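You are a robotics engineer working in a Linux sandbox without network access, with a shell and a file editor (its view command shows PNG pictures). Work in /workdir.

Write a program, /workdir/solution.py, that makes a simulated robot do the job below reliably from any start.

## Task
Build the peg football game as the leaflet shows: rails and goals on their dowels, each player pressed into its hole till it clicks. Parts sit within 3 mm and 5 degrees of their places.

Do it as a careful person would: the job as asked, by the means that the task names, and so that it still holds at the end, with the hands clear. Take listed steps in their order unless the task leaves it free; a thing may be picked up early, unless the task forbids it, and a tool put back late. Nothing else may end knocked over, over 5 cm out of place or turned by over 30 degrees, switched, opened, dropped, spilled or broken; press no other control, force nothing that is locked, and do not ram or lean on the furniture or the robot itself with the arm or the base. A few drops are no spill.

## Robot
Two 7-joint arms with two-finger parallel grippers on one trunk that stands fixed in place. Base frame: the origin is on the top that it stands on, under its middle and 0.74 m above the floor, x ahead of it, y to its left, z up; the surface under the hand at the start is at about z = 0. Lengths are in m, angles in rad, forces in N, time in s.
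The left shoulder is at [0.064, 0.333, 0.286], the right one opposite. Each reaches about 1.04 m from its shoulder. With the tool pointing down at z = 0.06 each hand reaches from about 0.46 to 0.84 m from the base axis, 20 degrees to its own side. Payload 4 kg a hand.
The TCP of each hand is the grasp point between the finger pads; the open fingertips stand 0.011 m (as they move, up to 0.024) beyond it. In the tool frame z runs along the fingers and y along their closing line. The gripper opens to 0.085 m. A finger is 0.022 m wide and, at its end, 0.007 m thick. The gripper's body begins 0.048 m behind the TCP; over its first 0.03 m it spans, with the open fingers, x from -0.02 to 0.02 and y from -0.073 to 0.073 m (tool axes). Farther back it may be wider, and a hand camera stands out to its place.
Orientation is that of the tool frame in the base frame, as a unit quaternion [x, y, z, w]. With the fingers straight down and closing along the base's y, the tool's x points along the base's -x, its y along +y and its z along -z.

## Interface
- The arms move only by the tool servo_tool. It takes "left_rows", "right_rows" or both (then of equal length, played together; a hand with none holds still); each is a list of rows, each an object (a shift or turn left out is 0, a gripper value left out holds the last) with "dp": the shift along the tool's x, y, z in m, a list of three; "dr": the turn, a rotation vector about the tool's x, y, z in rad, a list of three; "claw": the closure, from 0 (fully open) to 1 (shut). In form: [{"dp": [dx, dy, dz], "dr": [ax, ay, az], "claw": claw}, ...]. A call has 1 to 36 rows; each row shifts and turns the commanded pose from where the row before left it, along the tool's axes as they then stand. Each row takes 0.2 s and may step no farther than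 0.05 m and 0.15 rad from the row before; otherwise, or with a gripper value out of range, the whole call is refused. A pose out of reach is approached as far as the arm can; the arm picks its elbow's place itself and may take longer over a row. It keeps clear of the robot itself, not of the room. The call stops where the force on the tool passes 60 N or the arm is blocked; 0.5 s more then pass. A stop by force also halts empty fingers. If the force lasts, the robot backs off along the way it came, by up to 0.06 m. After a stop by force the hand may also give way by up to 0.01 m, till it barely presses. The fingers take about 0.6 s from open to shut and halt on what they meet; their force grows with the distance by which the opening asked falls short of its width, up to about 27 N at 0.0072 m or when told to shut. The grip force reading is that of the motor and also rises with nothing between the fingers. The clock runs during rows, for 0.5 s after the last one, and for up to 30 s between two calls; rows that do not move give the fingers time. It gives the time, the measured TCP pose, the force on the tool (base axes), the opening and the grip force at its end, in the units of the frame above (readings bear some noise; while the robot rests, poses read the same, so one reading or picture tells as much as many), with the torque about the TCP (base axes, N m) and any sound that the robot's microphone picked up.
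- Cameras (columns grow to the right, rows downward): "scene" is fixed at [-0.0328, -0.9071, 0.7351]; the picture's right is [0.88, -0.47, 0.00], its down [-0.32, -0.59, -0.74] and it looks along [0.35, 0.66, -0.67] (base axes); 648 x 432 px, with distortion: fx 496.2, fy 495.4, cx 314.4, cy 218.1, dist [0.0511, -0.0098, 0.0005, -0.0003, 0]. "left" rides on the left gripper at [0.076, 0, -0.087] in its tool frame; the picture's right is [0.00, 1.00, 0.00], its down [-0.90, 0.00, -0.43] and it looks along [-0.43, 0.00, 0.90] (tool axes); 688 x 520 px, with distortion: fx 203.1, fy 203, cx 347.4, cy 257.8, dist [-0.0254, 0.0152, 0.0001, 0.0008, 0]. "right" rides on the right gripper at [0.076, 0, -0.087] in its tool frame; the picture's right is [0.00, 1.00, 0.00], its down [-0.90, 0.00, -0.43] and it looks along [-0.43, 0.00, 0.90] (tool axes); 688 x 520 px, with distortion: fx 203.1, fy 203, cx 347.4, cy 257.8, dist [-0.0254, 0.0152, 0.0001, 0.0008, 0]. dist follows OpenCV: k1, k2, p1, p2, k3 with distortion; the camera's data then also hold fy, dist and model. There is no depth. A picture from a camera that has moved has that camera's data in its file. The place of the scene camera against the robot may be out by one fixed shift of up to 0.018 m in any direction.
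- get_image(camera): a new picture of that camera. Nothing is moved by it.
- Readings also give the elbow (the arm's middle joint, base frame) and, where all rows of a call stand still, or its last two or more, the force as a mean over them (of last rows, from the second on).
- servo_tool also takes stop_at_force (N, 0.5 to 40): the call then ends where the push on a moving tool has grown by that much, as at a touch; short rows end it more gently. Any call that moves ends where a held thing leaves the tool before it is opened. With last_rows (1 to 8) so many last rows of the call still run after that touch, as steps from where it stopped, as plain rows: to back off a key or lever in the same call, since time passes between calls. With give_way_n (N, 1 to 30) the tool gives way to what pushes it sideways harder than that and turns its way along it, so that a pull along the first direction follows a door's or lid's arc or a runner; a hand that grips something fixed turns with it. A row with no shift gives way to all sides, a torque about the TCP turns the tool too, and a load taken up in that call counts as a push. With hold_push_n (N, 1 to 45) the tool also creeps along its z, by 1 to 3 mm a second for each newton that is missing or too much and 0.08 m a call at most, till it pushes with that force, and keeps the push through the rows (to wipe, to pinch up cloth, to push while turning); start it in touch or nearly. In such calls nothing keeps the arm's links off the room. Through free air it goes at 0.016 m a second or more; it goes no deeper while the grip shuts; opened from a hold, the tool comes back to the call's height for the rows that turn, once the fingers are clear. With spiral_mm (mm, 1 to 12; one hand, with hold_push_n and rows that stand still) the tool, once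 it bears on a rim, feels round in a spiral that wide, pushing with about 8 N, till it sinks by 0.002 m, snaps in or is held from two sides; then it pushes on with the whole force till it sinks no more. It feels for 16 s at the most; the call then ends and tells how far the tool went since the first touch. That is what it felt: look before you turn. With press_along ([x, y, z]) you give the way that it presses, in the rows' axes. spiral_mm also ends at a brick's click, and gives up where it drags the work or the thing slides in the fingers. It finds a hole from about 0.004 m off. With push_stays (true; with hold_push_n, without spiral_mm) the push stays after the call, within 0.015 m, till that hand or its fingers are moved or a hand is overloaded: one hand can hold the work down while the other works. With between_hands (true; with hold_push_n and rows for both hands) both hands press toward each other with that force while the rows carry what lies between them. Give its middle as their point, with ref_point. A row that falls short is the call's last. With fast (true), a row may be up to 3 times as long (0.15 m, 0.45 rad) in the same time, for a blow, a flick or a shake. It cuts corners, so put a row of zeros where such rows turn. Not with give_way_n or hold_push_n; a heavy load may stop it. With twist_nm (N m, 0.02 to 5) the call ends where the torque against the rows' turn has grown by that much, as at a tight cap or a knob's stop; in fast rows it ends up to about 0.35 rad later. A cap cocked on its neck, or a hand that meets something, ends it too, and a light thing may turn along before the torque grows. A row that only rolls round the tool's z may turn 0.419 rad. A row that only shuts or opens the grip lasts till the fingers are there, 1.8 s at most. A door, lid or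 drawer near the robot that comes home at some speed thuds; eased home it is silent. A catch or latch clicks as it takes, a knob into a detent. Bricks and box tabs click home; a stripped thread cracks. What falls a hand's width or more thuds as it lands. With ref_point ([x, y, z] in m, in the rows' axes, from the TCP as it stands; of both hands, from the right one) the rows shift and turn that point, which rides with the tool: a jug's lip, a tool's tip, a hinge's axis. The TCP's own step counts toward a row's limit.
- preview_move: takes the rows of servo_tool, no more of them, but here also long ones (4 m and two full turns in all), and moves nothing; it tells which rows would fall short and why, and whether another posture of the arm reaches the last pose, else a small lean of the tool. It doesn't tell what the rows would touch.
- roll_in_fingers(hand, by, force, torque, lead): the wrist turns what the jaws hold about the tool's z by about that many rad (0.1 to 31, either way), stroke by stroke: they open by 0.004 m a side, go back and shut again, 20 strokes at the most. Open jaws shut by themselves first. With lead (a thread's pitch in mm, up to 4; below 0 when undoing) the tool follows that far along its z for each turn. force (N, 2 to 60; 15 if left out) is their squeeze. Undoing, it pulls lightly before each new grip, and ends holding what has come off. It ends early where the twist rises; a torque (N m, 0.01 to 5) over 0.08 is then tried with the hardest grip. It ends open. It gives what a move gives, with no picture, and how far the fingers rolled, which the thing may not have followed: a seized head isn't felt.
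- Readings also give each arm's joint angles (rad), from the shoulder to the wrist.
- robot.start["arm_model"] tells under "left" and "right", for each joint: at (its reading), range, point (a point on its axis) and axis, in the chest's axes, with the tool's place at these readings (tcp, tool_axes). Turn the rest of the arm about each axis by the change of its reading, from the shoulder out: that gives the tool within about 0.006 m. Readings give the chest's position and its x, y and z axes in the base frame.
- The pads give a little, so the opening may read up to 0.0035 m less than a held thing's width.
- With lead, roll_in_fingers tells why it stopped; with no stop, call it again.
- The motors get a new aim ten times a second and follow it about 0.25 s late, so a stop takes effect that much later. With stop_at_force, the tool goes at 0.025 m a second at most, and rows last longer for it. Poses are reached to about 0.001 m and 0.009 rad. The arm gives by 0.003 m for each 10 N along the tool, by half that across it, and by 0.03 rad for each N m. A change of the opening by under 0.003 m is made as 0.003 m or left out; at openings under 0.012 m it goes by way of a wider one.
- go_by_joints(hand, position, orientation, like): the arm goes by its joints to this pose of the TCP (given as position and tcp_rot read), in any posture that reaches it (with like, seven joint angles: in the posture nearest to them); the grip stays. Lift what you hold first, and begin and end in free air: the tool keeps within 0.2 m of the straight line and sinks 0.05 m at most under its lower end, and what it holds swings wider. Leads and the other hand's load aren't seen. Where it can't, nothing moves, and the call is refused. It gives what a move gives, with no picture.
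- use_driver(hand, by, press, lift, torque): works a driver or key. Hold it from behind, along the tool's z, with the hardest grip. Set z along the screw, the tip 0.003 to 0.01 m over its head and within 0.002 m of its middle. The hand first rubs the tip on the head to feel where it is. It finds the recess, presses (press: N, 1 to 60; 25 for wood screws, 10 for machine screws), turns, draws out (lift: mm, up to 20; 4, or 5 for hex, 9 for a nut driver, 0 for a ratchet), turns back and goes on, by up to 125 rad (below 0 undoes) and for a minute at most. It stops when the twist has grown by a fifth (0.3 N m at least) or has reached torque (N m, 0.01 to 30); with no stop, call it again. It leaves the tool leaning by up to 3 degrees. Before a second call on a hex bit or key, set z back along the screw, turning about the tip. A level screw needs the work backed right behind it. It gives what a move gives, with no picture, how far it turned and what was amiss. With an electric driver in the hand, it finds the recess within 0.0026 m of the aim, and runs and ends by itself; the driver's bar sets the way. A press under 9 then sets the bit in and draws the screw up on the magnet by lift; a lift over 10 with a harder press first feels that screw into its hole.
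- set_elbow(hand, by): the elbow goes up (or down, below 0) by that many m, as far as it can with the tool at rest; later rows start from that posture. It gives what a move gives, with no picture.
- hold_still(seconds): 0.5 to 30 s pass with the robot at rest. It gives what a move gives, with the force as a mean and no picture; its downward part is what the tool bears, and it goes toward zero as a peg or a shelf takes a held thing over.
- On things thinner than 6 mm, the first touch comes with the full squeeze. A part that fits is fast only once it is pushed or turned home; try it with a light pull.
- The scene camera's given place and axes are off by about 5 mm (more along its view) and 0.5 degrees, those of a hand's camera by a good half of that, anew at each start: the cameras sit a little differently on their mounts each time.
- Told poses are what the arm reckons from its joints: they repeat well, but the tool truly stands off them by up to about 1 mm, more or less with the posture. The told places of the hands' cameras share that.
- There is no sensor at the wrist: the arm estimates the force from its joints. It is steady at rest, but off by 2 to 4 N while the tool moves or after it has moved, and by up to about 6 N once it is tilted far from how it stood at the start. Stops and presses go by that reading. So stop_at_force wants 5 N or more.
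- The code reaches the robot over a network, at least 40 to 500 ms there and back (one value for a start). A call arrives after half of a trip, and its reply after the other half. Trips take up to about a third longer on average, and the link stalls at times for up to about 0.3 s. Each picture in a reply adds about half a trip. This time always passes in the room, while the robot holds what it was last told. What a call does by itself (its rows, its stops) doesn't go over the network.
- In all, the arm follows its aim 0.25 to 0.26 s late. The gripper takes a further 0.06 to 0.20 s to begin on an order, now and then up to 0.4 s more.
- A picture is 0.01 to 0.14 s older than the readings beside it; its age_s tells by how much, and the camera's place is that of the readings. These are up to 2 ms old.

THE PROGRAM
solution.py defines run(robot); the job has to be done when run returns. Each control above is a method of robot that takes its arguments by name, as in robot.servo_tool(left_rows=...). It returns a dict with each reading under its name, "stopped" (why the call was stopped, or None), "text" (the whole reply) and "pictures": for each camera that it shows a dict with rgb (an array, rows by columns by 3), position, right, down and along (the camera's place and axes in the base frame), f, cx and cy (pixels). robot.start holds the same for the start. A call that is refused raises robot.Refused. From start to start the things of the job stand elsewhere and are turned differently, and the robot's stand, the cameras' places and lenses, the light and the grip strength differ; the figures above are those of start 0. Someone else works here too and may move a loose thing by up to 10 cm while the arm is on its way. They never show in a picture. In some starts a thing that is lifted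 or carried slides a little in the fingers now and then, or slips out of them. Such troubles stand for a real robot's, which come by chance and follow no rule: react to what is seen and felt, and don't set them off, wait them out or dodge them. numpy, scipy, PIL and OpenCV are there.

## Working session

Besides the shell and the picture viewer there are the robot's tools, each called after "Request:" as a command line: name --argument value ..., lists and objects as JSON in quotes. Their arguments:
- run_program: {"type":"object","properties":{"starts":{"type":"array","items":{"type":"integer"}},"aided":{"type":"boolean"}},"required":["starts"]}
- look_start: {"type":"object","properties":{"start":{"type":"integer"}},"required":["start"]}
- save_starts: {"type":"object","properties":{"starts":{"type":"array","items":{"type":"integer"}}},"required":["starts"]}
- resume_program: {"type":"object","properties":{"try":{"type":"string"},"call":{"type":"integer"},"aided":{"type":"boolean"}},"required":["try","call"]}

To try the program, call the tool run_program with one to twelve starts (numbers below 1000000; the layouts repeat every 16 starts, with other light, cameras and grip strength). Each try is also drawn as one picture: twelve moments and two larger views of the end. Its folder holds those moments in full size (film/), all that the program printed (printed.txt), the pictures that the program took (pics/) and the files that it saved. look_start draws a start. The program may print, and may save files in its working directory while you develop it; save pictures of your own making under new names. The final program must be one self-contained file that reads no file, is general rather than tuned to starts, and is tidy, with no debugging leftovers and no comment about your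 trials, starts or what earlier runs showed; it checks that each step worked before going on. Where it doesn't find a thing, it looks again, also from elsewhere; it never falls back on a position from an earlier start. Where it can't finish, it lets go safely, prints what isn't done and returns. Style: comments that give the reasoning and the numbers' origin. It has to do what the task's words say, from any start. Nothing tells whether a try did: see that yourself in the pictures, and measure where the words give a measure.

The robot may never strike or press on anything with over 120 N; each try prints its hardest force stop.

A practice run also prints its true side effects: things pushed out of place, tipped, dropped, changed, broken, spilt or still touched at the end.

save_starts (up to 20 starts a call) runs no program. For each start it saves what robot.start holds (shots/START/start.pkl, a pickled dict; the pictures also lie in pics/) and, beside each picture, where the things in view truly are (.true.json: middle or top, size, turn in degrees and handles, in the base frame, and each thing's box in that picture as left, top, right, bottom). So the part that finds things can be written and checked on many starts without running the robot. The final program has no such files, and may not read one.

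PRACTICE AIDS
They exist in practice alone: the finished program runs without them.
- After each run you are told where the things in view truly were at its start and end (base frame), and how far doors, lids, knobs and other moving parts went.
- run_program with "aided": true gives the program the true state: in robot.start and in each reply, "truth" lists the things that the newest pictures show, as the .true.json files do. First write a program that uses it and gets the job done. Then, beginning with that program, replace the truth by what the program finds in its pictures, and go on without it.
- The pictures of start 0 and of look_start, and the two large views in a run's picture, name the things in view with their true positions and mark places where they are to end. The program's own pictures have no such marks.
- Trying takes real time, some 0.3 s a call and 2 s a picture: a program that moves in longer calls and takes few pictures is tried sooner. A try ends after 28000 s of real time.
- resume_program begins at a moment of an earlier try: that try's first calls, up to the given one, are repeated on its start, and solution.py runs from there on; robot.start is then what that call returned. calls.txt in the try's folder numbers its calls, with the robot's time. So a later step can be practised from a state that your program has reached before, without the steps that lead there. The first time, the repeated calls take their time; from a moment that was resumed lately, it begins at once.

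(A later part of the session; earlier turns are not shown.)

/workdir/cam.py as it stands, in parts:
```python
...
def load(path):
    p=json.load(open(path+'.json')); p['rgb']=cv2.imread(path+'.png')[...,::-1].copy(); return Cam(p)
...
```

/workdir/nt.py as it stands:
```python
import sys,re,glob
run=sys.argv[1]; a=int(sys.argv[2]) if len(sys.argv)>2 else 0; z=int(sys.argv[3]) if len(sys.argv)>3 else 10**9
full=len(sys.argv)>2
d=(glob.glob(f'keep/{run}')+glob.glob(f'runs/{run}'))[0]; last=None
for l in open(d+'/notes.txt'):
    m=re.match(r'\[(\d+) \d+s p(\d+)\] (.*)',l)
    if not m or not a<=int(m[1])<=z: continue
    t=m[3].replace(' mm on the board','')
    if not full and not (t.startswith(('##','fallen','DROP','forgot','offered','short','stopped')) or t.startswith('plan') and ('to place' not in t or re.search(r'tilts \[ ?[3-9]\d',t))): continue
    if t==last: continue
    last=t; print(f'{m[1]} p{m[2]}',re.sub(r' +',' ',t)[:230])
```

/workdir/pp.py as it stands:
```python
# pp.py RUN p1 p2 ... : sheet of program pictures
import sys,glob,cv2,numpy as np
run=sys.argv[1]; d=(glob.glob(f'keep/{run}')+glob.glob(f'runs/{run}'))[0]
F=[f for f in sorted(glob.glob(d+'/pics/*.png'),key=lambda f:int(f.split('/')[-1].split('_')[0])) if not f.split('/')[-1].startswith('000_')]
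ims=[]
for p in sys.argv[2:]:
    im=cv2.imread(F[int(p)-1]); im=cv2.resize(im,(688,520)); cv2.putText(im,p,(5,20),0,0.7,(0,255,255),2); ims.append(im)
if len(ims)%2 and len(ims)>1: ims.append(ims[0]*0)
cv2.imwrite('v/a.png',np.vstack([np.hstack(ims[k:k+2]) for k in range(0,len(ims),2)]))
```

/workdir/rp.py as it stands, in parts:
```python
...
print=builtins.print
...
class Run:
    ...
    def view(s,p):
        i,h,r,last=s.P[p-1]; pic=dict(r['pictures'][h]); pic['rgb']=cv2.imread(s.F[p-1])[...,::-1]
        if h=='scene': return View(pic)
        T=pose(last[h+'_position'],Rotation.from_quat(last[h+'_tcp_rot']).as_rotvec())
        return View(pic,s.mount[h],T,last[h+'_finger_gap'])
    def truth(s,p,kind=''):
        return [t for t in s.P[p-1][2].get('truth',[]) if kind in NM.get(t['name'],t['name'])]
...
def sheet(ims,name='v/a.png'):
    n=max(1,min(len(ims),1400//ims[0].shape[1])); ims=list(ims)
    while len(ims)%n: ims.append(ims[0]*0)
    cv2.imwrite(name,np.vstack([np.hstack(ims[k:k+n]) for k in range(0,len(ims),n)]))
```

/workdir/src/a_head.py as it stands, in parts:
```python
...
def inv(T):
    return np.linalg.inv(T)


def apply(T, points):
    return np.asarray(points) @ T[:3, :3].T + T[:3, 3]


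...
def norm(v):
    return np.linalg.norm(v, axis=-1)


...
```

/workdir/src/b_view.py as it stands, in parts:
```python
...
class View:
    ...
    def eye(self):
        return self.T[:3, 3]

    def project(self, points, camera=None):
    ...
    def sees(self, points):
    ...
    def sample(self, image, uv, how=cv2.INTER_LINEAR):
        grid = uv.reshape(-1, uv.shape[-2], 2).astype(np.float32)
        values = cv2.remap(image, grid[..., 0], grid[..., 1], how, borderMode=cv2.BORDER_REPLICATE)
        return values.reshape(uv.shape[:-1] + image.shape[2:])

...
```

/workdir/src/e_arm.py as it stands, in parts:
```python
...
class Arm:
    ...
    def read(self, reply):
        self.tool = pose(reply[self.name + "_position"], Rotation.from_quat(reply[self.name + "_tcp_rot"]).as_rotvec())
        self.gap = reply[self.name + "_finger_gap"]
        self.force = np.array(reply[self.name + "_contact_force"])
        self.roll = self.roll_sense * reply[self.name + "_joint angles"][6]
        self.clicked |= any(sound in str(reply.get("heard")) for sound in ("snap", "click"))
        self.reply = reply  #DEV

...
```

```bash
cd /workdir && grep -n "LEANS" src_v4/*.py | head; cat > x4.py <<'E'
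from rp import *
ims=[]
for run,ps in (('017_start7',(64,107,108,102)),('017_start2',(48,)),('017_start5',(68,)),('017_start12',(103,104))):
    R=Run(run)
    for p in ps:
        v=R.view(p); c=v.project(apply(v.tool,(0,0,0.01)))
        im=cv2.getRectSubPix(v.rgb,(111,111),(float(c[0]),float(c[1]))); im=cv2.resize(np.clip(255*(im/255)**0.7,0,255).astype(np.uint8),None,fx=3,fy=3,interpolation=cv2.INTER_CUBIC)[...,::-1].copy()
        t=[t for t in R.truth(p,'player')]; t=min(t,key=lambda t:norm(np.array(t['middle'])-v.tool[:3,3]))
        print(run,p,apply(inv(v.tool),t['middle'])*1000,t)
        ims.append(im)
sheet(ims)
E
python3 x4.py
```

```text
src_v4/f_plan.py:8:LEANS = np.radians([0, 8, 15, 22, 30, -10, -20, -30])      # an upright tool cannot work near its shoulder
src_v4/f_plan.py:37:        return [Grip((0, 0, 13), 4, 15, 30, 0, lean) for lean in LEANS]
src_v4/f_plan.py:40:                for heading in (0, np.pi) for lean in LEANS for opening in (80, 72)]
src_v4/f_plan.py:44:            for x in (0, -30, 30, -55, 55, -62, 62, -70, 70) for lean in LEANS for opening in (28, 20)
src_v4/h_job.py:344:        options = [(heading, lean) for lean in LEANS for heading in np.radians(np.arange(0, 360, 15))]Traceback (most recent call last):
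  File "/workdir/x4.py", line 1, in <module>
    from rp import *
  File "/workdir/rp.py", line 3, in <module>
    exec(''.join(open(f).read() for f in sorted(glob.glob('src/[a-z]_*.py'))))
    ~~~~^^^^^^^^^^^^^^^^^^^^^^^^^^^^^^^^^^^^^^^^^^^^^^^^^^^^^^^^^^^^^^^^^^^^^^
  File "<string>", line 12, in <module>
    from ._optimize import *
    from scipy.linalg import cholesky, issymmetric, LinAlgError
    from ._cythonized_array_utils import *
  File "scipy/linalg/_cythonized_array_utils.pyx", line 11, in init scipy.linalg._cythonized_array_utils
    from scipy._lib._array_api import (Array, array_namespace, is_lazy_array,
                                       is_numpy, is_marray, xp_result_device,
                                       xp_size, xp_result_type)
    from scipy._lib.array_api_compat import (
    ...<11 lines>...
    )
    from numpy import *  # noqa: F403  # pyright: ignore[reportWildcardImportFromLibrary]
    ^^^^^^^^^^^^^^^^^^^
  File "<frozen importlib._bootstrap>", line 1418, in _handle_fromlist
  File "<frozen importlib._bootstrap>", line 1420, in _handle_fromlist
    import numpy.f2py as f2py
    from . import diagnose, f2py2e
    from . import (
    ...<8 lines>...
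    )
    from .crackfortran import markoutercomma
    from pathlib import Path
    from ._local import *
    import ntpath
  File "<frozen importlib._bootstrap>", line 1360, in _find_and_load
  File "<frozen importlib._bootstrap>", line 1331, in _find_and_load_unlocked
  File "<frozen importlib._bootstrap>", line 935, in _load_unlocked
  File "<frozen importlib._bootstrap>", line 1176, in exec_module
  File "<frozen ntpath>", line 172, in <module>
  File "/workdir/nt.py", line 2, in <module>
    run=sys.argv[1]; a=int(sys.argv[2]) if len(sys.argv)>2 else 0; z=int(sys.argv[3]) if len(sys.argv)>3 else 10**9
        ~~~~~~~~^^^
IndexError: list index out of range
```

View /workdir/v/a.png

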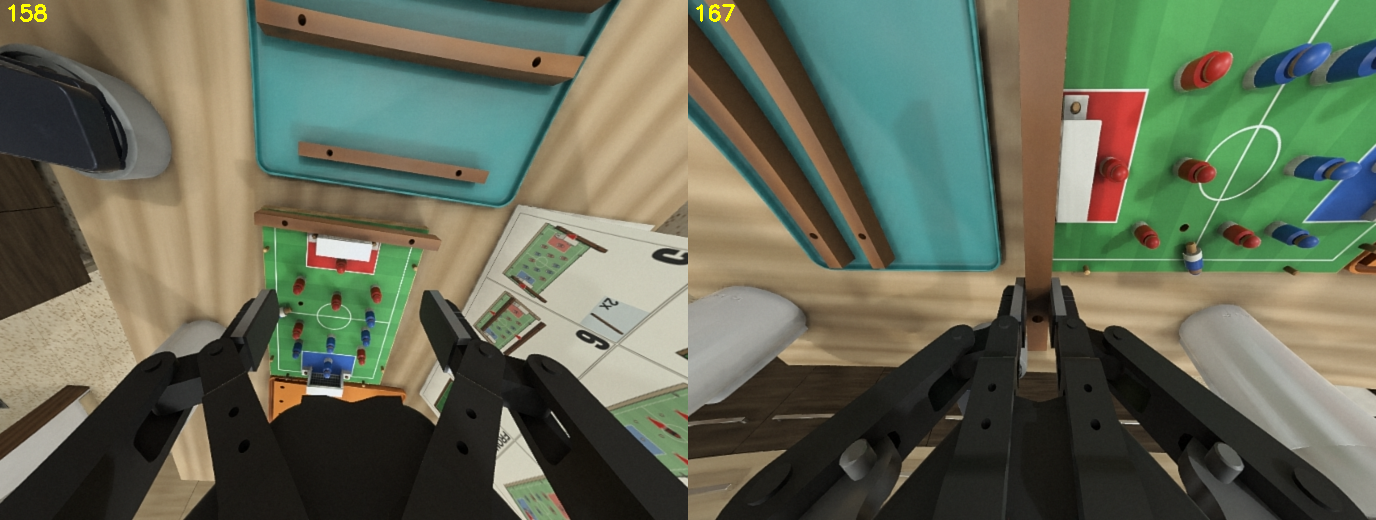

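```bash
cd /workdir && mv nt.py nts.py && rm -rf __pycache__/nt.* && python3 x4.py
```

```text
Traceback (most recent call last):
  File "/workdir/x4.py", line 8, in <module>
    t=[t for t in R.truth(p,'player')]; t=min(t,key=lambda t:norm(np.array(t['middle'])-v.tool[:3,3]))
                                          ~~~^^^^^^^^^^^^^^^^^^^^^^^^^^^^^^^^^^^^^^^^^^^^^^^^^^^^^^^^^
  File "/workdir/x4.py", line 8, in <lambda>
    t=[t for t in R.truth(p,'player')]; t=min(t,key=lambda t:norm(np.array(t['middle'])-v.tool[:3,3]))
                                                                           ~^^^^^^^^^^
KeyError: 'middle'
```

View /workdir/v/a.png

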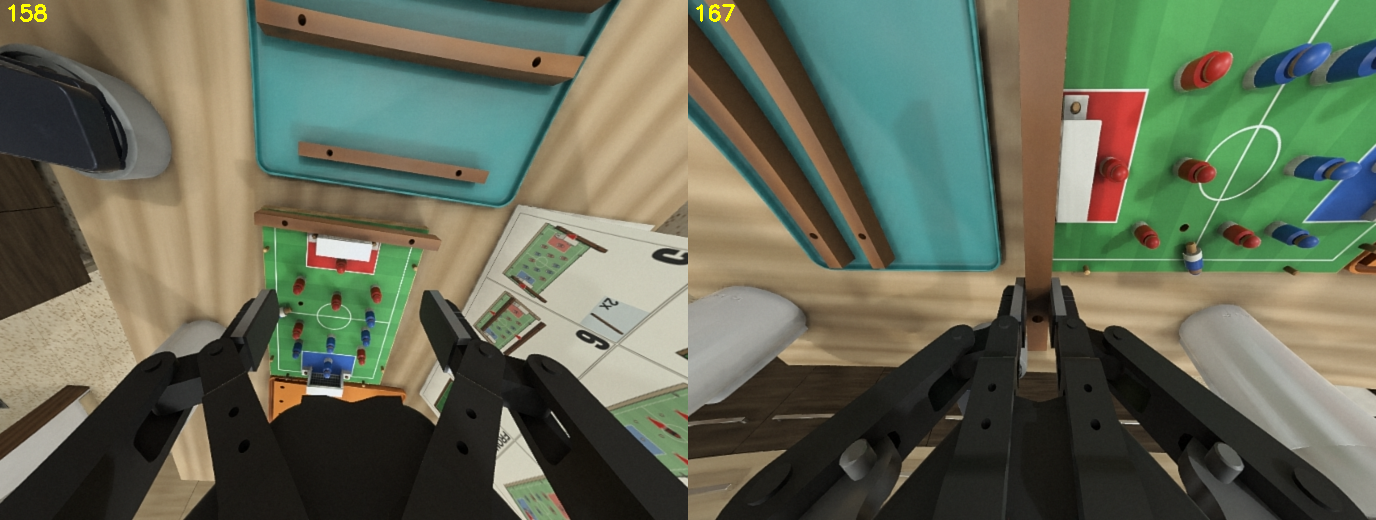

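```bash
cd /workdir && python3 -c "
from rp import *
R=Run('017_start7'); print(R.truth(64)[:2])"; sed -i "s/t\['middle'\]/t.get('centre',t.get('center'))/g" x4.py; python3 x4.py
```

```text
[{'name': 'football board', 'centre': [0.287, -0.199, 0.016], 'size': [0.33, 0.22, 0.032], 'yaw': 77.0, 'tilt': 0, 'foot_top_z': [0.0, 0.032]}, {'name': 'long side rail', 'centre': [0.33, 0.182, 0.014], 'size': [0.301, 0.014, 0.02], 'yaw': 0.0, 'tilt': 0, 'foot_top_z': [0.004, 0.024]}]
017_start7 64 [-1.23 -0.5  21.8 ] {'name': 'blue player', 'centre': [0.312, -0.097, 0.104], 'size': [0.015, 0.015, 0.043], 'yaw': -103.0, 'tilt': 0, 'foot_top_z': [0.082, 0.125]}
017_start7 107 [-29.12 -59.04  86.31] {'name': 'blue player', 'centre': [0.355, -0.148, 0.033], 'size': [0.015, 0.015, 0.043], 'yaw': -164.0, 'tilt': 1, 'foot_top_z': [0.011, 0.055]}
017_start7 108 [-19.24 -58.38  42.26] {'name': 'blue player', 'centre': [0.355, -0.148, 0.033], 'size': [0.015, 0.015, 0.043], 'yaw': -164.0, 'tilt': 1, 'foot_top_z': [0.011, 0.055]}
017_start7 102 [ 0.71  0.25 17.7 ] {'name': 'blue player', 'centre': [0.355, -0.149, 0.109], 'size': [0.015, 0.015, 0.043], 'yaw': -166.0, 'tilt': 0, 'foot_top_z': [0.088, 0.131]}
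017_start2 48 [-1.54  0.19 21.17] {'name': 'red player', 'centre': [0.247, -0.13, 0.105], 'size': [0.015, 0.015, 0.043], 'yaw': -60.0, 'tilt': 0, 'foot_top_z': [0.083, 0.126]}
017_start5 68 [-0.45  0.29 19.16] {'name': 'red player', 'centre': [0.233, -0.22, 0.106], 'size': [0.015, 0.015, 0.043], 'yaw': -87.0, 'tilt': 0, 'foot_top_z': [0.084, 0.127]}
017_start12 103 [-61.06 -23.31  74.72] {'name': 'red player', 'centre': [0.382, -0.122, 0.033], 'size': [0.015, 0.015, 0.043], 'yaw': 165.0, 'tilt': 0, 'foot_top_z': [0.011, 0.054]}
017_start12 104 [-45.56 -21.72  16.32] {'name': 'red player', 'centre': [0.382, -0.122, 0.033], 'size': [0.015, 0.015, 0.043], 'yaw': 165.0, 'tilt': 0, 'foot_top_z': [0.011, 0.054]}
```

View /workdir/v/a.png

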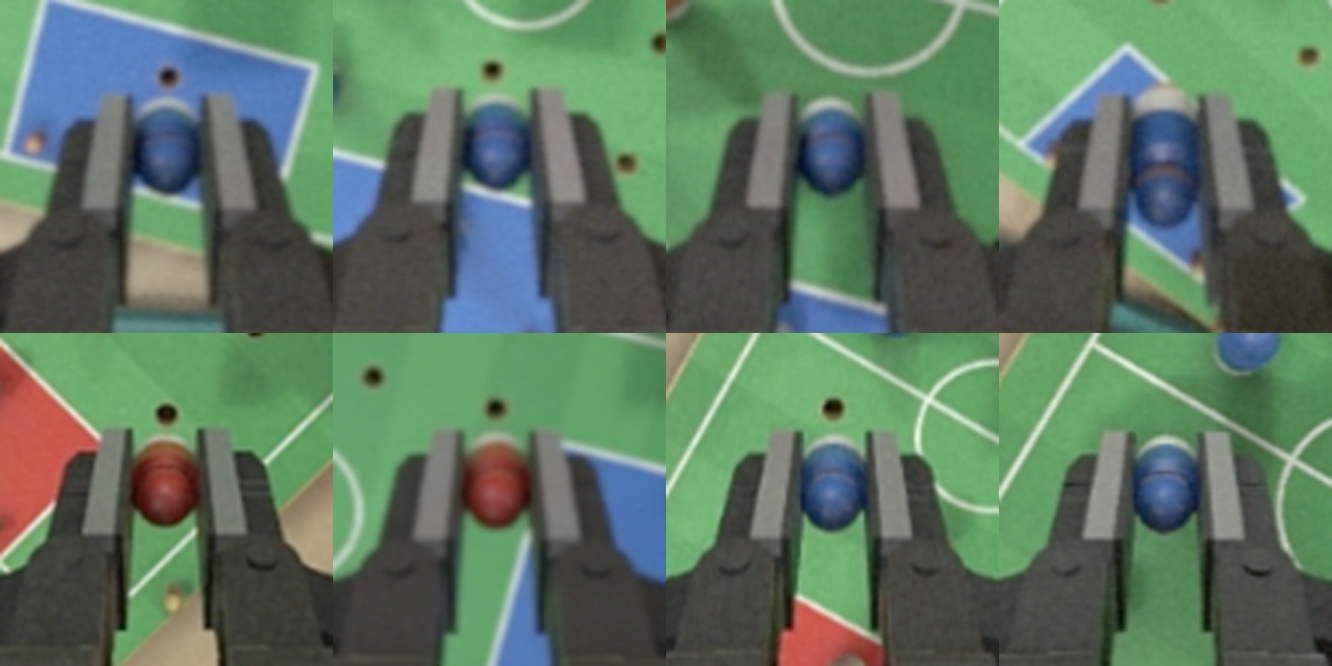

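```bash
cd /workdir && for s in 2 5 9 12; do echo "== $s"; python3 nts.py 017_start$s | sed -E 's/headings.*\] to/to/; s/: the commanded.*//' | cut -c1-170 | awk '!s[substr($0,index($0,$3))]++' | grep -v "DROPPED" | head -48; done
```

```text
== 2
104 p28 ## the red player at (-45, 0): PRACTICE DROP
114 p31 fallen? red player 0.8 201 [ 320.19 -134.93 29.97] 5 90
115 p31 plan the red player at (-45, 0) right 13.06 [ 320.19 -134.93 29.97] grip ((0, 0, 10), 15, False) 0.021 tilts [0. 0.] to ('stop', array([237.84, -62.02, 29.57]), 9
136 p35 plan the red player at (-45, 0) left 9.07 [237.84 -62.02 29.57] grip ((0, 0, 10), 15, False) 0.028 tilts [35. 55.] to ('stop', array([232.45, -71.6 , 32.07]), 0)
217 p50 ## the red player at (-65, -55): it does not sit on its place
226 p53 fallen? red player 0.91 201 [ 237.59 -123.48 27.95] 45 90
228 p53 plan the red player at (-65, -55) right 10.37 [ 237.59 -123.48 29.58] grip ((0, 0, 10), 15, False) 0.028 tilts [45. 45.] to ('stop', array([372.24, -68.69, 32.07]
283 p65 ## the red player at (20, -55): PRACTICE DROP
293 p68 forgot blue player [ 305.52 -493.45 14.92] [0.15 0.45 0.3 ]
293 p68 fallen? red player 0.84 201 [ 303.81 -455.35 22.44] 13 90
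293 p68 fallen? blue player 0.79 170 [ 313.08 -486.41 15.44] 0 1
294 p68 plan the red player at (20, -55) right 16.74 [ 303.81 -455.35 22.6 ] grip ((0, 0, -12), 8, False) 0.016 tilts [0. 0.] to ('stop', array([ 389.7 , -205.67, 29.52])
312 p72 plan the red player at (20, -55) right 7.44 [ 389.7 -205.67 29.52] grip ((0, 0, 10), 15, False) 0.028 tilts [45. 45.] to ('stop', array([ 217.59, -196.62, 32.02])
396 p89 ## the blue player at (105, 0): PRACTICE DROP
406 p92 fallen? blue player 0.92 201 [ 358.19 -455.07 12.29] 113 90
407 p92 plan the blue player at (105, 0) right 13.91 [ 358.19 -455.07 12.29] grip ((0, 0, 11.5), 42.9, False) 0.052000000000000005 tilts [20. 20.] to ('stop', array([226.
415 p95 ## the blue player at (105, 0): the blue player moved
424 p98 fallen? blue player 0.94 201 [ 358.06 -454.57 11.79] 113 90
425 p98 plan the blue player at (105, 0) right 15.48 [ 358.06 -454.57 11.79] grip ((0, -5, 11.5), 42.9, False) 0.052000000000000005 tilts [0. 0.] to ('stop', array([ 389.
446 p102 plan the blue player at (105, 0) right 9.66 [ 389.45 -205.05 29.27] grip ((0, 0, 4), 15, False) 0.028 tilts [45. 45.] to ('stop', array([232.03, -70.7 , 31.77]),
583 p129 ## the blue player at (-20, 55): PRACTICE DROP
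593 p132 forgot blue player [ 249.73 -440.76 15.21] [0.1 0.24 0.49]
593 p132 fallen? blue player 0.93 201 [ 289.19 -497.11 22.95] 32 90
593 p132 fallen? blue player 0.74 201 [ 258.16 -433.27 15.38] 57 1
594 p132 plan the blue player at (-20, 55) right 9.72 [ 289.19 -497.11 22.95] grip ((0, 0, 4), 15, False) 0.028 tilts [35. 55.] to ('stop', array([371.95, -69.44, 32.16])
709 p154 ## the goal at (137.5, 0): PRACTICE DROP
719 p157 fallen? goal 0.93 440 [ 403.15 -479.32 3.53] -122 0
725 p159 ## the goal at (137.5, 0): the goal is not where it was
734 p162 fallen? goal 0.92 430 [ 399.95 -548.39 4.8 ] -129 0
815 p178 ## the end rail at (158, 0): PRACTICE DROP
825 p181 fallen? end rail 0.85 350 [312.42 -19.25 0.31] 177 1
825 p181 ## the end rail at (158, 0): no grip reaches both the part and its place
842 p185 ## the side rail at (0, -103): PRACTICE DROP
852 p188 fallen? side rail 0.97 434 [302.62 102.56 4.87] 5 1
== 5
51 p17 ## the red player at (-105, 0): PRACTICE DROP
61 p20 forgot red player [ 250.8 -582.54 14.43] [0.57 0.19 0.46]
61 p20 fallen? red player 0.76 170 [ 259.41 -572.87 14.26] 149 1
61 p20 fallen? red player 0.68 201 [ 314.87 -572.99 17.44] 91 1
67 p22 ## the red player at (-105, 0): the blue player next to it is not where it was
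76 p25 fallen? blue player 0.72 201 [ 260.53 -521.02 15.48] 137 1
192 p48 ## the red player at (20, -55): PRACTICE DROP
202 p51 forgot red player [ 195.2 -416.3 15.1] [0.34 0.42 0.51]
202 p51 fallen? red player 0.83 201 [ 242.37 -454.41 22.91] 41 90
202 p51 fallen? red player 0.65 201 [ 206.83 -416.3 20.77] 138 0
211 p51 plan the red player at (20, -55) right 14.17 [ 242.37 -454.41 22.91] grip ((0, 0, 16), 15, False) 0.021 tilts [20. 20.] to ('stop', array([294.94, -64.85, 29.8 ])
233 p55 plan the red player at (20, -55) left 7.93 [294.94 -64.85 29.8 ] grip ((0, 0, 10), 15, False) 0.028 tilts [45. 45.] to ('stop', array([ 423.32, -223.59, 32.3 ]), 
317 p70 ## the red player at (65, 55): it does not sit on its place
326 p73 fallen? red player 0.94 201 [ 232.45 -210.15 29.33] 4 90
328 p73 plan the red player at (65, 55) right 9.04 [ 232.45 -210.15 30.02] grip ((0, 0, 10), 15, False) 0.028 tilts [35. 55.] to ('stop', array([416.15, -83.49, 32.56]), 
409 p90 ## the blue player at (65, -55): PRACTICE DROP
419 p93 fallen? blue player 0.85 201 [ 306.09 -228.42 29. ] 39 90
420 p93 plan the blue player at (65, -55) right 11.5 [ 306.09 -228.42 29.68] grip ((0, 0, 10), 15, False) 0.028 tilts [0. 0.] to ('stop', array([291.31, -87.11, 29.5 ]), 
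437 p97 plan the blue player at (65, -55) right 9.52 [291.31 -87.11 29.5 ] grip ((0, 0, 16), 15, False) 0.028 tilts [45. 45.] to ('stop', array([416.4 , -85.32, 32. ]), 0
447 p100 ## the blue player at (65, -55): the blue player is not between the fingers
456 p103 fallen? blue player 0.89 201 [ 321.75 -102.27 29.49] 48 90
457 p103 plan the blue player at (65, -55) right 9.68 [ 321.75 -102.27 29.56] grip ((0, 0, 10), 15, False) 0.021 tilts [45. 45.] to ('stop', array([416.4 , -85.32, 32. ])
601 p131 ## the blue player at (-20, -55): PRACTICE DROP
611 p134 fallen? blue player 0.86 201 [ 255.7 -437.34 22.31] 3 90
612 p134 plan the blue player at (-20, -55) right 7.3 [ 255.7 -437.34 22.47] grip ((0, 0, 10), 15, False) 0.028 tilts [45. 45.] to ('stop', array([416.85, -83.99, 32.01])
706 p151 ## the goal at (137.5, 0): PRACTICE DROP
716 p154 fallen? goal 0.83 453 [ 347.88 -344.68 11.33] 127 88
718 p154 plan the goal at (137.5, 0) left 9.44 [ 347.88 -344.68 11.33] grip ((0, 0, 26), 64, False) 0.08 tilts [33. 55.] to ('stop', array([ 260.22, -494.62, 15. ]), 0)
812 p173 ## the end rail at (158, 0): PRACTICE DROP
822 p176 fallen? end rail 0.96 348 [174.17 19.14 11.71] 10 4
915 p194 ## the side rail at (0, 103): PRACTICE DROP
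925 p197 fallen? side rail 0.96 432 [320.72 75.92 4.59] 178 1
== 9
70 p18 ## the red player at (-65, 55): PRACTICE DROP
80 p21 fallen? red player 0.83 201 [ 358.59 -415.31 12.2 ] 60 90
81 p21 plan the red player at (-65, 55) right 11.25 [ 358.59 -415.31 12.2 ] grip ((0, 0, 10), 15, False) 0.028 tilts [0. 0.] to ('stop', array([284.8 , -71.14, 29.78]), 9
88 p23 short 7.12086140945571
88 p23 ## the red player at (-65, 55): the red player cannot be reached: the fingers met something
97 p26 fallen? red player 0.87 201 [ 358.68 -415.29 12.62] 59 90
98 p26 plan the red player at (-65, 55) right 14.45 [ 358.68 -415.29 12.62] grip ((0, 0, 4), 15, False) 0.028 tilts [0. 0.] to ('stop', array([284.8 , -71.14, 29.78]), 90
104 p28 short 6.686888501390586
113 p31 fallen? red player 0.85 201 [ 358.76 -415.16 12.98] 60 90
114 p31 plan the red player at (-65, 55) right 16.5 [ 358.76 -415.16 12.98] grip ((0, 0, 16), 15, False) 0.028 tilts [0. 0.] to ('stop', array([284.8 , -71.14, 29.78]), 9
120 p33 short 7.494501907191113
129 p36 fallen? red player 0.86 201 [ 358.59 -415.28 12.17] 60 90
130 p36 plan the red player at (-65, 55) right 20.35 [ 358.59 -415.28 12.17] grip ((0, 5, 11.5), 42.9, False) 0.052000000000000005 tilts [0. 0.] to ('stop', array([296.63
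136 p38 short 5.284280027502934
145 p41 fallen? red player 0.86 201 [ 358.67 -415.25 12.24] 60 90
146 p41 plan the red player at (-65, 55) right 22.56 [ 358.67 -415.25 12.24] grip ((0, 0, 11.5), 42.9, False) 0.052000000000000005 tilts [20. 20.] to ('stop', array([284.
155 p44 ## the red player at (-65, 55): the red player is not between the fingers
164 p47 forgot blue player [ 315.17 -431.16 15.37] [0.16 0.43 0.31]
164 p47 forgot blue player [ 260.17 -536.06 14.85] [0.31 0.54]
164 p47 forgot blue player [ 315.47 -483.62 14.65] [0.19 0.06 0.44]
164 p47 forgot blue player [ 260.07 -431.35 15.41] [0.27 0.33 0.25]
164 p47 forgot blue player [ 260.22 -483.6 15.23] [0.34 0.3 0.36]
164 p47 fallen? red player 0.84 201 [ 371.27 -431.66 12.14] 42 90
164 p47 fallen? blue player 0.89 170 [ 266.36 -489.26 16.53] 0 1
164 p47 fallen? blue player 0.88 170 [ 266.83 -437.53 15.93] 143 1
164 p47 fallen? blue player 0.85 170 [ 319.33 -491.52 15.65] 75 1
164 p47 fallen? blue player 0.88 201 [ 264.36 -541.39 15.85] 29 1
164 p47 fallen? blue player 0.82 170 [ 320.7 -438.85 15.39] 0 1
165 p47 plan the red player at (-65, 55) right 12.11 [ 371.27 -431.66 12.14] grip ((0, 0, 10), 15, False) 0.028 tilts [0. 0.] to ('stop', array([284.8 , -71.14, 29.78]), 
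182 p51 plan the red player at (-65, 55) right 7.33 [284.8 -71.14 29.78] grip ((0, 0, 10), 15, False) 0.028 tilts [45. 45.] to ('stop', array([ 416.37, -101.11, 32.28]), 
313 p74 ## the red player at (20, -55): PRACTICE DROP
323 p77 fallen? red player 0.9 201 [ 302.54 -190.87 29.08] 36 90
324 p77 plan the red player at (20, -55) right 8.68 [ 302.54 -190.87 29.95] grip ((0, 0, 10), 15, False) 0.021 tilts [45. 45.] to ('stop', array([ 416.31, -100.83, 32.45]
395 p93 ## the blue player at (105, 0): the blue player next to it is not where it was
404 p96 fallen? blue player 0.73 201 [ 267.27 -437.03 16.32] 178 0
447 p104 ## the blue player at (65, -55): PRACTICE DROP
457 p107 fallen? blue player 0.8 201 [ 275.55 -164.09 28.9 ] 26 90
543 p123 plan the blue player at (-20, 55) right 11.5 [ 275.55 -164.09 29.55] grip ((0, 0, 10), 15, False) 0.028 tilts [0. 0.] to ('stop', array([292.99, -77.56, 29.77]),
560 p127 plan the blue player at (-20, 55) right 9.53 [292.99 -77.56 29.77] grip ((0, 0, 4), 15, False) 0.028 tilts [45. 45.] to ('stop', array([ 415.95, -100.56, 32.27])
618 p139 ## the blue player at (-20, -55): PRACTICE DROP
628 p142 fallen? blue player 0.92 201 [ 215.83 -539.29 22.82] 101 90
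629 p142 plan the blue player at (-20, -55) right 8.48 [ 215.83 -539.29 22.82] grip ((0, 0, 10), 15, False) 0.028 tilts [35. 55.] to ('stop', array([ 416.03, -101.09, 32.
687 p154 ## the goal at (-137.5, 0): PRACTICE DROP
697 p157 fallen? goal 0.93 400 [ 418.68 -171.99 22.38] 172 0
728 p163 ## the goal at (137.5, 0): the goal is not where it was
737 p166 fallen? goal 0.91 433 [ 442.68 -520.94 4.34] 178 0
746 p169 ## the goal at (137.5, 0): the goal faces the other way
787 p178 ## the end rail at (-158, 0): PRACTICE DROP
== 12
76 p20 ## the red player at (-65, 55): PRACTICE DROP
86 p23 fallen? red player 0.79 201 [ 378.26 -111.96 28.38] 42 91
87 p23 plan the red player at (-65, 55) right 9.99 [ 378.26 -111.96 30.32] grip ((0, 0, 4), 15, False) 0.028 tilts [36. 55.] to ('stop', array([253.68, -71.75, 32.42]), 0
172 p40 ## the red player at (-65, -55): PRACTICE DROP
182 p43 forgot red player [ 203.46 -477.69 15.55] [0.58 0.57 0.19]
182 p43 fallen? red player 0.73 201 [ 204.78 -483.75 15.61] 109 2
182 p43 fallen? red player 0.71 201 [ 204.83 -535.9 16.54] 92 1
323 p67 ## the blue player at (65, -55): PRACTICE DROP
333 p70 forgot blue player [ 253.51 -489.17 14.83] [0.52 0.22 0.28]
333 p70 fallen? blue player 0.86 170 [ 259.72 -484.78 15.58] 74 1
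333 p70 fallen? blue player 0.81 201 [ 246.33 -381.05 8.55] 79 91
364 p75 plan the blue player at (45, 0) left 14.73 [ 246.33 -381.05 8.55] grip ((0, 0, 11.5), 42.9, False) 0.052000000000000005 tilts [20. 20.] to ('stop', array([249.48,
390 p83 plan the blue player at (45, 0) left 7.58 [249.48 -82.11 29.64] grip ((0, 0, 10), 15, False) 0.028 tilts [45. 45.] to ('stop', array([ 412.03, -310.53, 32. ]), 0)
522 p105 ## the blue player at (-20, 55): it does not sit on its place
531 p108 fallen? blue player 0.8 201 [ 349.26 -169.68 28.58] 12 90
532 p108 plan the blue player at (-20, 55) left 12.62 [ 349.26 -169.68 29.44] grip ((0, 0, 4), 15, False) 0.028 tilts [0. 0.] to ('stop', array([ 257.8 , -196.78, 29.44])
551 p112 plan the blue player at (-20, 55) left 8.16 [ 257.8 -196.78 29.44] grip ((0, 0, 10), 15, False) 0.028 tilts [55. 35.] to ('stop', array([ 412.58, -309.44, 31.94]
555 p113 stopped the pose is out of reach None time_s: 739.5
555 p113 ## the blue player at (-20, 55): the left hand was stopped: the pose is out of reach
568 p113 plan the blue player at (-20, 55) left 10.51 [ 258.41 -204.89 29.44] grip ((0, 0, 4), 15, False) 0.028 tilts [55. 35.] to ('stop', array([252.51, -71.8 , 31.94])
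632 p125 ## the blue player at (-20, -55): PRACTICE DROP
642 p128 fallen? blue player 0.87 201 [ 291.3 -145.37 28.71] 80 91
643 p128 plan the blue player at (-20, -55) right 11.39 [ 291.3 -145.37 30.15] grip ((0, 0, 10), 15, False) 0.028 tilts [1. 0.] to ('stop', array([247.95, -82.29, 29.9 ])
661 p132 plan the blue player at (-20, -55) right 9.55 [247.95 -82.29 29.9 ] grip ((0, 0, 4), 15, False) 0.028 tilts [45. 45.] to ('stop', array([392.18, -60.89, 32.4 ]),
735 p145 ## the goal at (-137.5, 0): PRACTICE DROP
745 p148 fallen? goal 0.9 420 [ 356.17 -438.76 10.34] -154 6
849 p168 ## the end rail at (158, 0): PRACTICE DROP
859 p171 fallen? end rail 0.58 394 [363.07 128.18 37.93] -1 139
859 p171 ## the end rail at (158, 0): no grip reaches both the part and its place
876 p175 ## the side rail at (0, -103): PRACTICE DROP
886 p178 fallen? side rail 0.97 418 [276.11 35.72 29.45] 101 178
```

```bash
cd /workdir && python3 nts.py 017_start5 0 67 | cut -c1-170 | grep -v "^.*preview"; cat > x5.py <<'E'
from rp import *
import sys
for run in sys.argv[1:]:
    R=Run(run); txt=open(R.d+'/notes.txt').read()
    tr={}
    for p in range(1,14):
        for t in R.truth(p,'player'): tr[tuple(np.round(np.array(t['centre'][:2])*100))]=np.array(t['centre'][:2])*1000
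    T=np.array(list(tr.values()))
    F=[np.array(m.split(),float) for c,m in re.findall(r'\[(\d+) \d+s p\d+\] found \w+ player \[(.*?)\]',txt) if int(c)<40]
    print(run,len(T),[round(norm(T-f[:2]).min(),1) for f in F])
E
python3 x5.py 017_start0 017_start1 017_start2 017_start3 017_start5 017_start7 017_start9 017_start12
```

```text
9 p4 mount [-0.88 -0.13 -4.81] [0.18 0.03 0.08] -0.004568604090804382 [0.09 0.24]
15 p6 found end rail [322.04 83.56 3.88] 178 0
15 p6 found end rail [320.34 30.91 3.78] 178 0
15 p6 found side rail [323.8 132.3 4.03] 178 0
15 p6 found side rail [325.45 180.27 4.13] 178 0
24 p10 mount [ 3.22 0.05 -0.23] [-0.01 -0.44 0.58] -0.0006315436329635242 [0.11 0.28]
30 p12 found goal [ 437.87 -496.77 5.02] 179 0
30 p12 found goal [ 377.86 -495.76 4.75] -1 0
36 p14 found red player [ 315.29 -521.89 14.98] 0 0
36 p14 found red player [ 206.87 -415.36 15.1 ] 0 0
36 p14 found red player [ 314.54 -573.63 15.25] 0 0
36 p14 found red player [ 205.47 -467.32 14.8 ] 0 0
36 p14 found red player [ 258.71 -573.06 14.43] 0 0
36 p14 found red player [ 204.29 -519.77 14.81] 0 0
36 p14 found blue player [ 203.53 -571.97 14.44] 0 0
36 p14 found blue player [ 261.95 -416.18 15.12] 0 0
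36 p14 found blue player [ 259.73 -520.76 14.46] 0 0
36 p14 found blue player [ 260.83 -468.49 14.66] 0 0
36 p14 found blue player [ 316.04 -469.52 15.05] 0 0
36 p14 found blue player [ 316.94 -417.21 15.46] 0 0
37 p14 plan the red player at (-105, 0) right 0.0 [ 314.54 -573.63 15.25] grip ((0, 0, 13), 15, True) 0.03 tilts [0. 0.] headings [-45. 33.] to place
40 p15 confirm [ 0.22 -0.67 -0. ] 1.0 36
42 p16 confirm [-0.12 0.73 -0. ] 0.93 67
42 p16 neighbour red player 0.5 4
44 p17 both [ 0.08 -0.01 -0.24] 0.94 0.9 67 [ 314.91 -574.09 15.75] [ 0.06 0.09 -0. ]
46 p17 gripped 14.8 [-0.3 1.6 1.6] [-0.26 -0.14 27.15]
51 p17 ## the red player at (-105, 0): PRACTICE DROP
51 p17 DROPPED red player [ 315. -574.5 123.9]
61 p20 forgot red player [ 250.8 -582.54 14.43] [0.57 0.19 0.46]
61 p20 fallen? red player 0.76 170 [ 259.41 -572.87 14.26] 149 1
61 p20 fallen? red player 0.68 201 [ 314.87 -572.99 17.44] 91 1
62 p20 plan the red player at (-105, 0) right 0.0 [ 259.41 -572.87 17.26] grip ((0, 0, 13), 15, True) 0.03 tilts [1. 0.] headings [-55. 33.] to place
65 p21 confirm [-0.13 -0.98 -0. ] 1.0 36
67 p22 confirm [ 0.92 -0.14 -0. ] 0.9 67
67 p22 neighbour blue player 0.0 0
67 p22 neighbour blue player 0.33 36
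67 p22 ## the red player at (-105, 0): the blue player next to it is not where it was
017_start0 9 [0.5, 0.7, 1.2, 1.1, 1.4, 1.1, 51.8, 0.4, 0.8, 52.2, 51.4, 0.8]
017_start1 9 [1.1, 1.0, 1.8, 1.3, 1.3, 1.6, 52.6, 1.3, 51.3, 1.3, 1.4, 51.1]
017_start2 9 [0.3, 0.7, 0.6, 0.8, 1.1, 51.6, 52.1, 0.1, 51.4, 0.3, 0.6, 0.2]
017_start3 9 [0.6, 0.6, 0.7, 0.3, 0.6, 0.7, 51.8, 0.3, 51.9, 0.5, 0.2, 51.8]
017_start5 9 [0.3, 1.9, 0.7, 1.7, 1.0, 1.4, 51.0, 2.1, 1.3, 50.5, 1.1, 52.8]
017_start7 9 [0.7, 0.8, 0.4, 1.4, 1.3, 1.4, 52.2, 51.7, 0.3, 0.4, 0.7, 51.5]
017_start9 9 [0.7, 0.7, 0.9, 0.1, 0.8, 0.4, 52.7, 0.7, 52.2, 1.0, 0.7, 51.6]
017_start12 9 [0.8, 0.7, 1.0, 0.6, 0.7, 0.9, 51.4, 0.5, 0.9, 52.8, 0.1, 51.6]
```

```bash
cd /workdir && cat > x6.py <<'E'
import json,glob,numpy as np
np.set_printoptions(suppress=True,precision=1,linewidth=200)
for s in range(16):
    things={}
    for f in glob.glob(f'shots/{s}/**/*.true.json',recursive=True):
        j=json.load(open(f)); j=j if isinstance(j,list) else j.get('things',j)
        for t in j: things[(t['name'],tuple(t['centre']))]=t
    T=list(things.values())
    if s==0: print(sorted({t['name'] for t in T}))
    out=[]
    for t in T:
        if 'tray' in t['name'] or 'rack' in t['name'] or 'stand' in t['name']: out.append((t['name'],t['centre'],t['size'],t['yaw']))
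    print(s,out)
E
python3 x6.py 2>&1 | cut -c1-330; ls shots/0 shots/0/pics
```

```text
['blue player', 'football board', 'goal', 'long side rail', 'red player', 'short end rail']
0 []
1 []
2 []
3 []
4 []
5 []
6 []
7 []
8 []
9 []
10 []
11 []
12 []
13 []
14 []
15 []
shots/0:
pics
start.pkl

shots/0/pics:
000_left.json
000_left.png
000_left.true.json
000_right.json
000_right.png
000_right.true.json
000_scene.json
000_scene.png
000_scene.true.json
```

```bash
cd /workdir && cat > x7.py <<'E'
from rp import *
import sys
def mosaic(R,ps,z=0.014,cell=0.0015):
    xs=np.arange(0.62,0.05,-cell); ys=np.arange(0.36,-0.72,-cell)
    Y,X=np.meshgrid(ys,xs); P=np.stack([X,Y,np.full_like(X,z)],-1)
    best=np.full(X.shape,9.0); out=np.zeros(X.shape+(3,),np.float32)
    for p in ps:
        v=R.view(p); s=v.sees(P); d=np.where(s,norm(P[...,:2]-v.eye[:2])/v.eye[2],9)
        im=v.sample(v.rgb,v.project(P)); m=d<best; out[m]=im[m]; best=np.minimum(best,d)
    return np.clip(out,0,255).astype(np.uint8)[...,::-1].copy()
ims=[]
for run in sys.argv[1:]:
    R=Run(run); im=mosaic(R,range(1,15)); cv2.putText(im,run,(4,16),0,0.5,(0,255,255),1); ims.append(im)
cv2.imwrite('v/a.png',np.vstack([np.hstack(ims[k:k+2]) for k in range(0,len(ims),2)]))
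E
python3 x7.py 017_start0 017_start1 017_start3 017_start7 017_start9 017_start12 && echo ok
```

```text
ok
```

View /workdir/v/a.png

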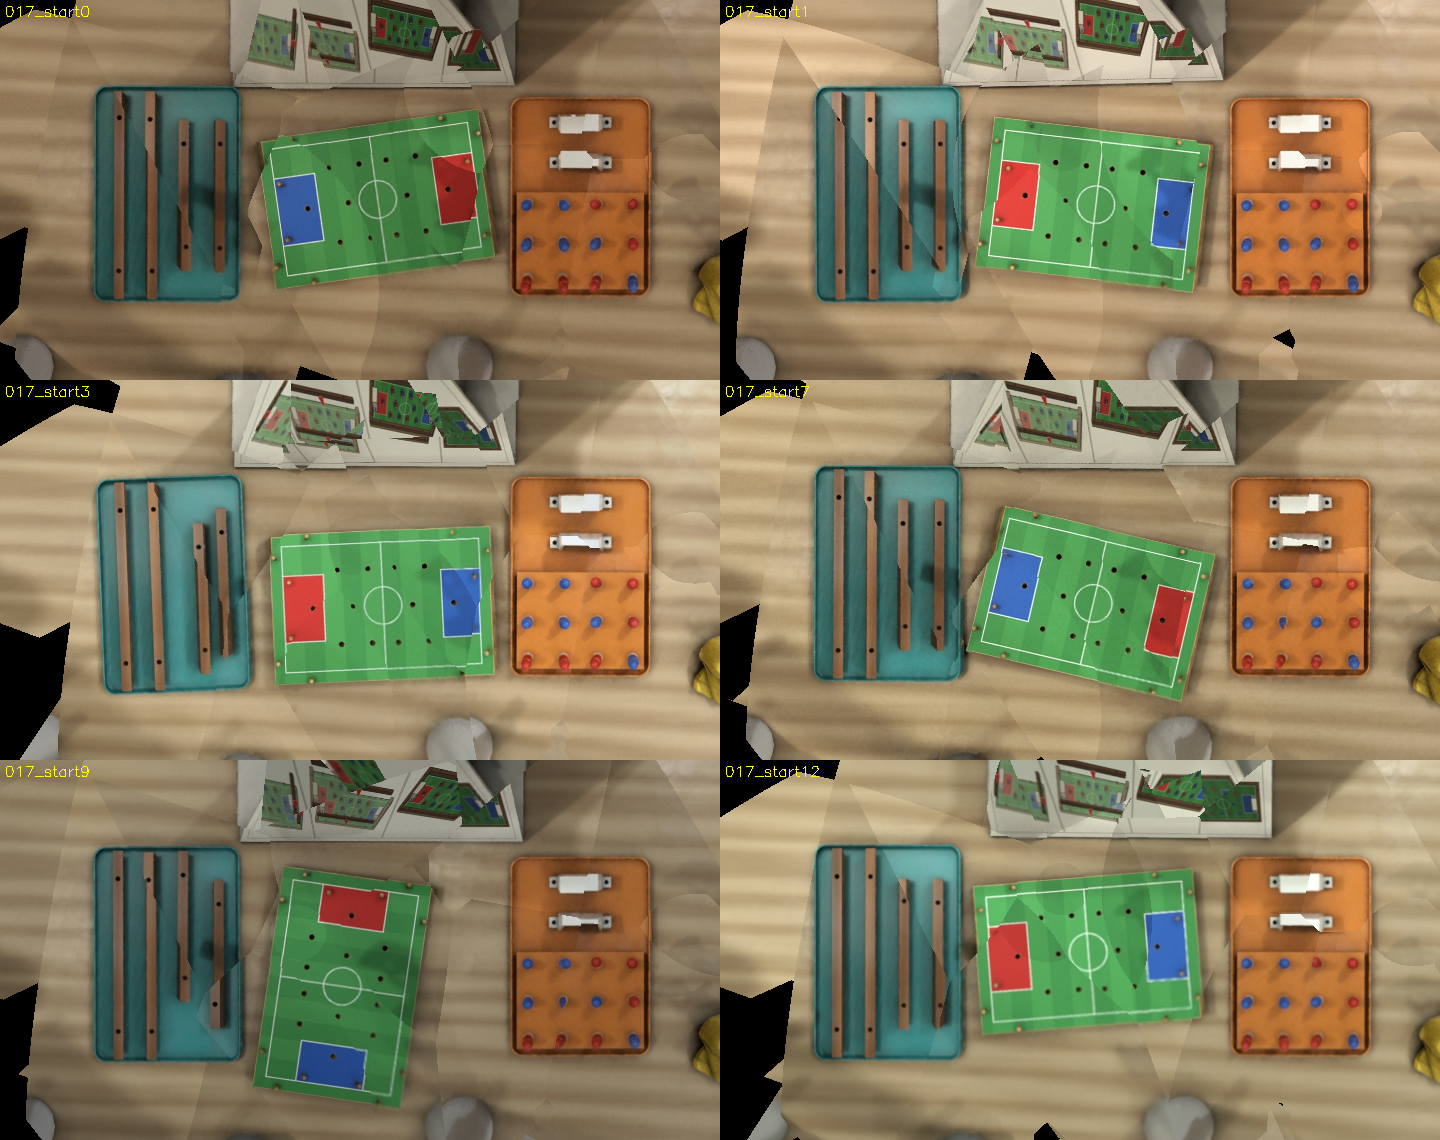

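```bash
cd /workdir && python3 nts.py 017_start12 820 880 | grep -v "preview" | cut -c1-150 | awk '!s[substr($0,index($0,$3))]++' | head -30; python3 nts.py 017_start0 | sed -E 's/headings.*\] to/to/; s/: the commanded.*//' | cut -c1-170 | awk '!s[substr($0,index($0,$3))]++' | grep -A14 "end rail.*PRACTICE"; cat t10.py cases.py; python3 pp.py 017_start12 169 170 171
```

```text
822 p164 pressing pose right [15. 0.] 0.04
825 p164 pressed [ 0.09 -0.11 0.11] [ 2.4 -1.1 0.9] False
827 p164 pressing pose right [15. 0.] 0.01
830 p164 pressed [ 0.9 -0.37 0.11] [ 1.2 -1.5 0.9] False
832 p164 plan the end rail at (158, 0) right 1.15 [331.03 85.14 4.86] grip ((-62, 0, 13), 14, True) 0.028 tilts [8. 8.] headings [-0. 5.] to place
835 p165 confirm [-0. 0.22 0. ] 1.0 69
837 p166 confirm [ 0.5 -0.23 0. ] 1.0 77
840 p167 both [-0.08 -0.13 0.08] 1.0 1.0 72 [331.08 85.06 4.85] [ 0.05 -0.07 0. ]
842 p167 gripped 14.0 [ 0.5 -1. 1. ] [63.34 0.61 19.62]
845 p168 in hand [-0.01 -0.45 -0.23] [-0. 0.07 -0.21] 0.95 56 14.0 
849 p168 ## the end rail at (158, 0): PRACTICE DROP
849 p168 DROPPED end rail [276.8 -74.1 125.4]
859 p171 fallen? end rail 0.58 394 [363.07 128.18 37.93] -1 139
859 p171 found end rail [334.38 -12.5 0.51] 2 0
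859 p171 ## the end rail at (158, 0): no grip reaches both the part and its place
860 p171 plan the side rail at (0, -103) right 0.3 [330.94 133.76 5.1 ] grip ((0, 0, 13), 14, True) 0.028 tilts [15. 15.] headings [-0. 95.] to place
863 p172 confirm [0.1 0.26 0. ] 1.0 103
865 p173 confirm [ 0.33 -0.42 -0. ] 1.0 112
868 p174 both [-0.26 0.04 0.53] 0.98 0.97 71 [331. 133.74 5.61] [-0. -0.08 0. ]
869 p174 gripped 14.0 [ 1.7 -1.4 0.9] [ 3.62 0.6 28.43]
872 p175 in hand [ 0.04 -0.05 0.53] [ 0. 0.27 -0.06] 0.86 51 14.0 
876 p175 ## the side rail at (0, -103): PRACTICE DROP
876 p175 DROPPED side rail [287.3 -18.9 125.3]
632 p136 ## the end rail at (158, 0): PRACTICE DROP
632 p136 DROPPED end rail [302.1 -49.4 125.2]
642 p139 fallen? end rail 0.63 406 [330.86 126.01 9.42] 180 63
651 p142 fallen? end rail 0.7 351 [327.32 139.79 16.96] 0 85
660 p145 fallen? end rail 0.86 354 [327.85 140.78 16.89] 0 88
661 p145 plan the end rail at (158, 0) right 5.14 [327.85 140.78 16.89] grip ((0, 0, 10), 20, False) 0.034 tilts [ 2. 45.] to ('hand', array([360., 0., 170.]), 45)
679 p152 ## the end rail at (158, 0): the end rail moved
688 p155 fallen? end rail 0.61 353 [331.46 142.01 15.96] -1 101
697 p158 fallen? end rail 0.58 230 [346.76 161.5 32.03] -1 8
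706 p161 fallen? end rail 0.64 352 [332.08 141.08 17.42] 0 93
715 p164 fallen? end rail 0.81 352 [332.62 142.43 19.62] 0 104
716 p164 plan the end rail at (158, 0) right 6.71 [332.51 123.04 14.69] grip ((-60, 0, 10), 20, False) 0.034 tilts [14. 45.] to ('hand', array([360., 0., 170.]), 45)
720 p165 ## the end rail at (158, 0): the end rail is not where it was
729 p168 fallen? end rail 0.66 351 [331.51 122.16 11.2 ] -179 79
738 p171 fallen? end rail 0.82 352 [327.8 189.36 18.17] 0 95
exec(open('cases.py').read().split("if __name__")[0])
import time
cv2.setNumThreads(1)
C=load_cases(); kind=sys.argv[1]; only=list(map(int,sys.argv[2:]))
MID={'player':11.5,'goal':20,'rail':10}
N=[]
note=lambda *a:N.append(a)
for k,c in enumerate(C):
    if kind in c['name'] and (not only or k in only):
        shape=SHAPES[c['name']]; V=[c['R'].view(p) for p in c['ps']]; t0=time.time()
        known=c['scene'].balls()
        T=find_fallen(V,shape,known)
        TT=[t for p in c['ps'] for t in c['R'].truth(p,c['name'])]
        def d(T):
            m=apply(T,(0,0,MID[shape.sort]*MM)); t=min(TT,key=lambda t:norm(m-t['centre']),default=None)
            return (99,0,0) if t is None else (round(norm(m-t['centre'])/MM,1),t['tilt'],round(np.degrees(tilt_of(T))))
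        s=f"{k} {c['name']} {time.time()-t0:.0f}s {N[-1][2:5]} "+('NONE' if T is None else str(d(T)))
        if T is not None:
            T2=find_fallen(V,shape,np.vstack([known,balls_of(shape,T)])); s+=f" | second {N[-1][2:5]} "+('' if T2 is None else 'ACCEPTED '+str(d(T2)))
        S=[T for T in find_standing(V,shape) if not over_board(c['scene'].board,T[:3,3],0.01) and d(T)[0]>2.5 and all(norm(T[:3,3]-p.T[:3,3])>0.005 for p in c['scene'].loose)]
        if S: s+=' | standing wrong '+str([d(T) for T in S])
        print(s,flush=True)
exec(open('rp.py').read())
import ast
def load_cases(pattern='016'):
    out=[]
    for d in sorted(glob.glob(f'keep/{pattern}*'),key=lambda d:int(d.split('start')[1])):
        R=Run(d[5:])
        for l in open(d+'/notes.txt'):
            if 'CASE' in l:
                name,ps,spot,u,board,filled,loose=ast.literal_eval(l.split('CASE ',1)[1].replace('np.float64',''))
                # truth: the thing of that name nearest to the hand when it was let go
                i=R.P[ps[0]-1][0] if ps else None
                cand=[t for p in ps for t in R.truth(p,name)]
                sc=Scene(); sc.board=np.array(board)
                for k in filled: sc.places[k].filled=True
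                sc.loose=[Part(SHAPES[n],np.array(T)) for n,T in loose]
                known=[apply(sc.board,p.seat[:3,3]) for p in sc.places if p.filled and p.shape.name==name]+[q.T[:3,3] for q in sc.loose if q.shape.name==name]
                cand=[t for t in cand if all(norm(np.array(t['centre'])[:2]-k[:2])>0.006 for k in known)]
                t=min(cand,key=lambda t:norm(np.array(t['centre'])[:2]-spot[:2])) if cand else None
                out.append(dict(R=R,run=d[5:],name=name,ps=ps,spot=np.array(spot),u=u,scene=sc,t=t,cand=cand))
    return out
if __name__=='__main__':
    C=load_cases()
    for k,c in enumerate(C):
        t=c['t']; print(k,c['run'][4:],c['name'],c['ps'],c['u'],t and (t['centre'],t['yaw'],t['tilt'],round(norm(np.array(t['centre'])[:2]-c['spot'][:2])*1000)))
```

```bash
cd /workdir && python3 pp.py 017_start0 137 138 139 140 && echo ok
```

```text
ok
```

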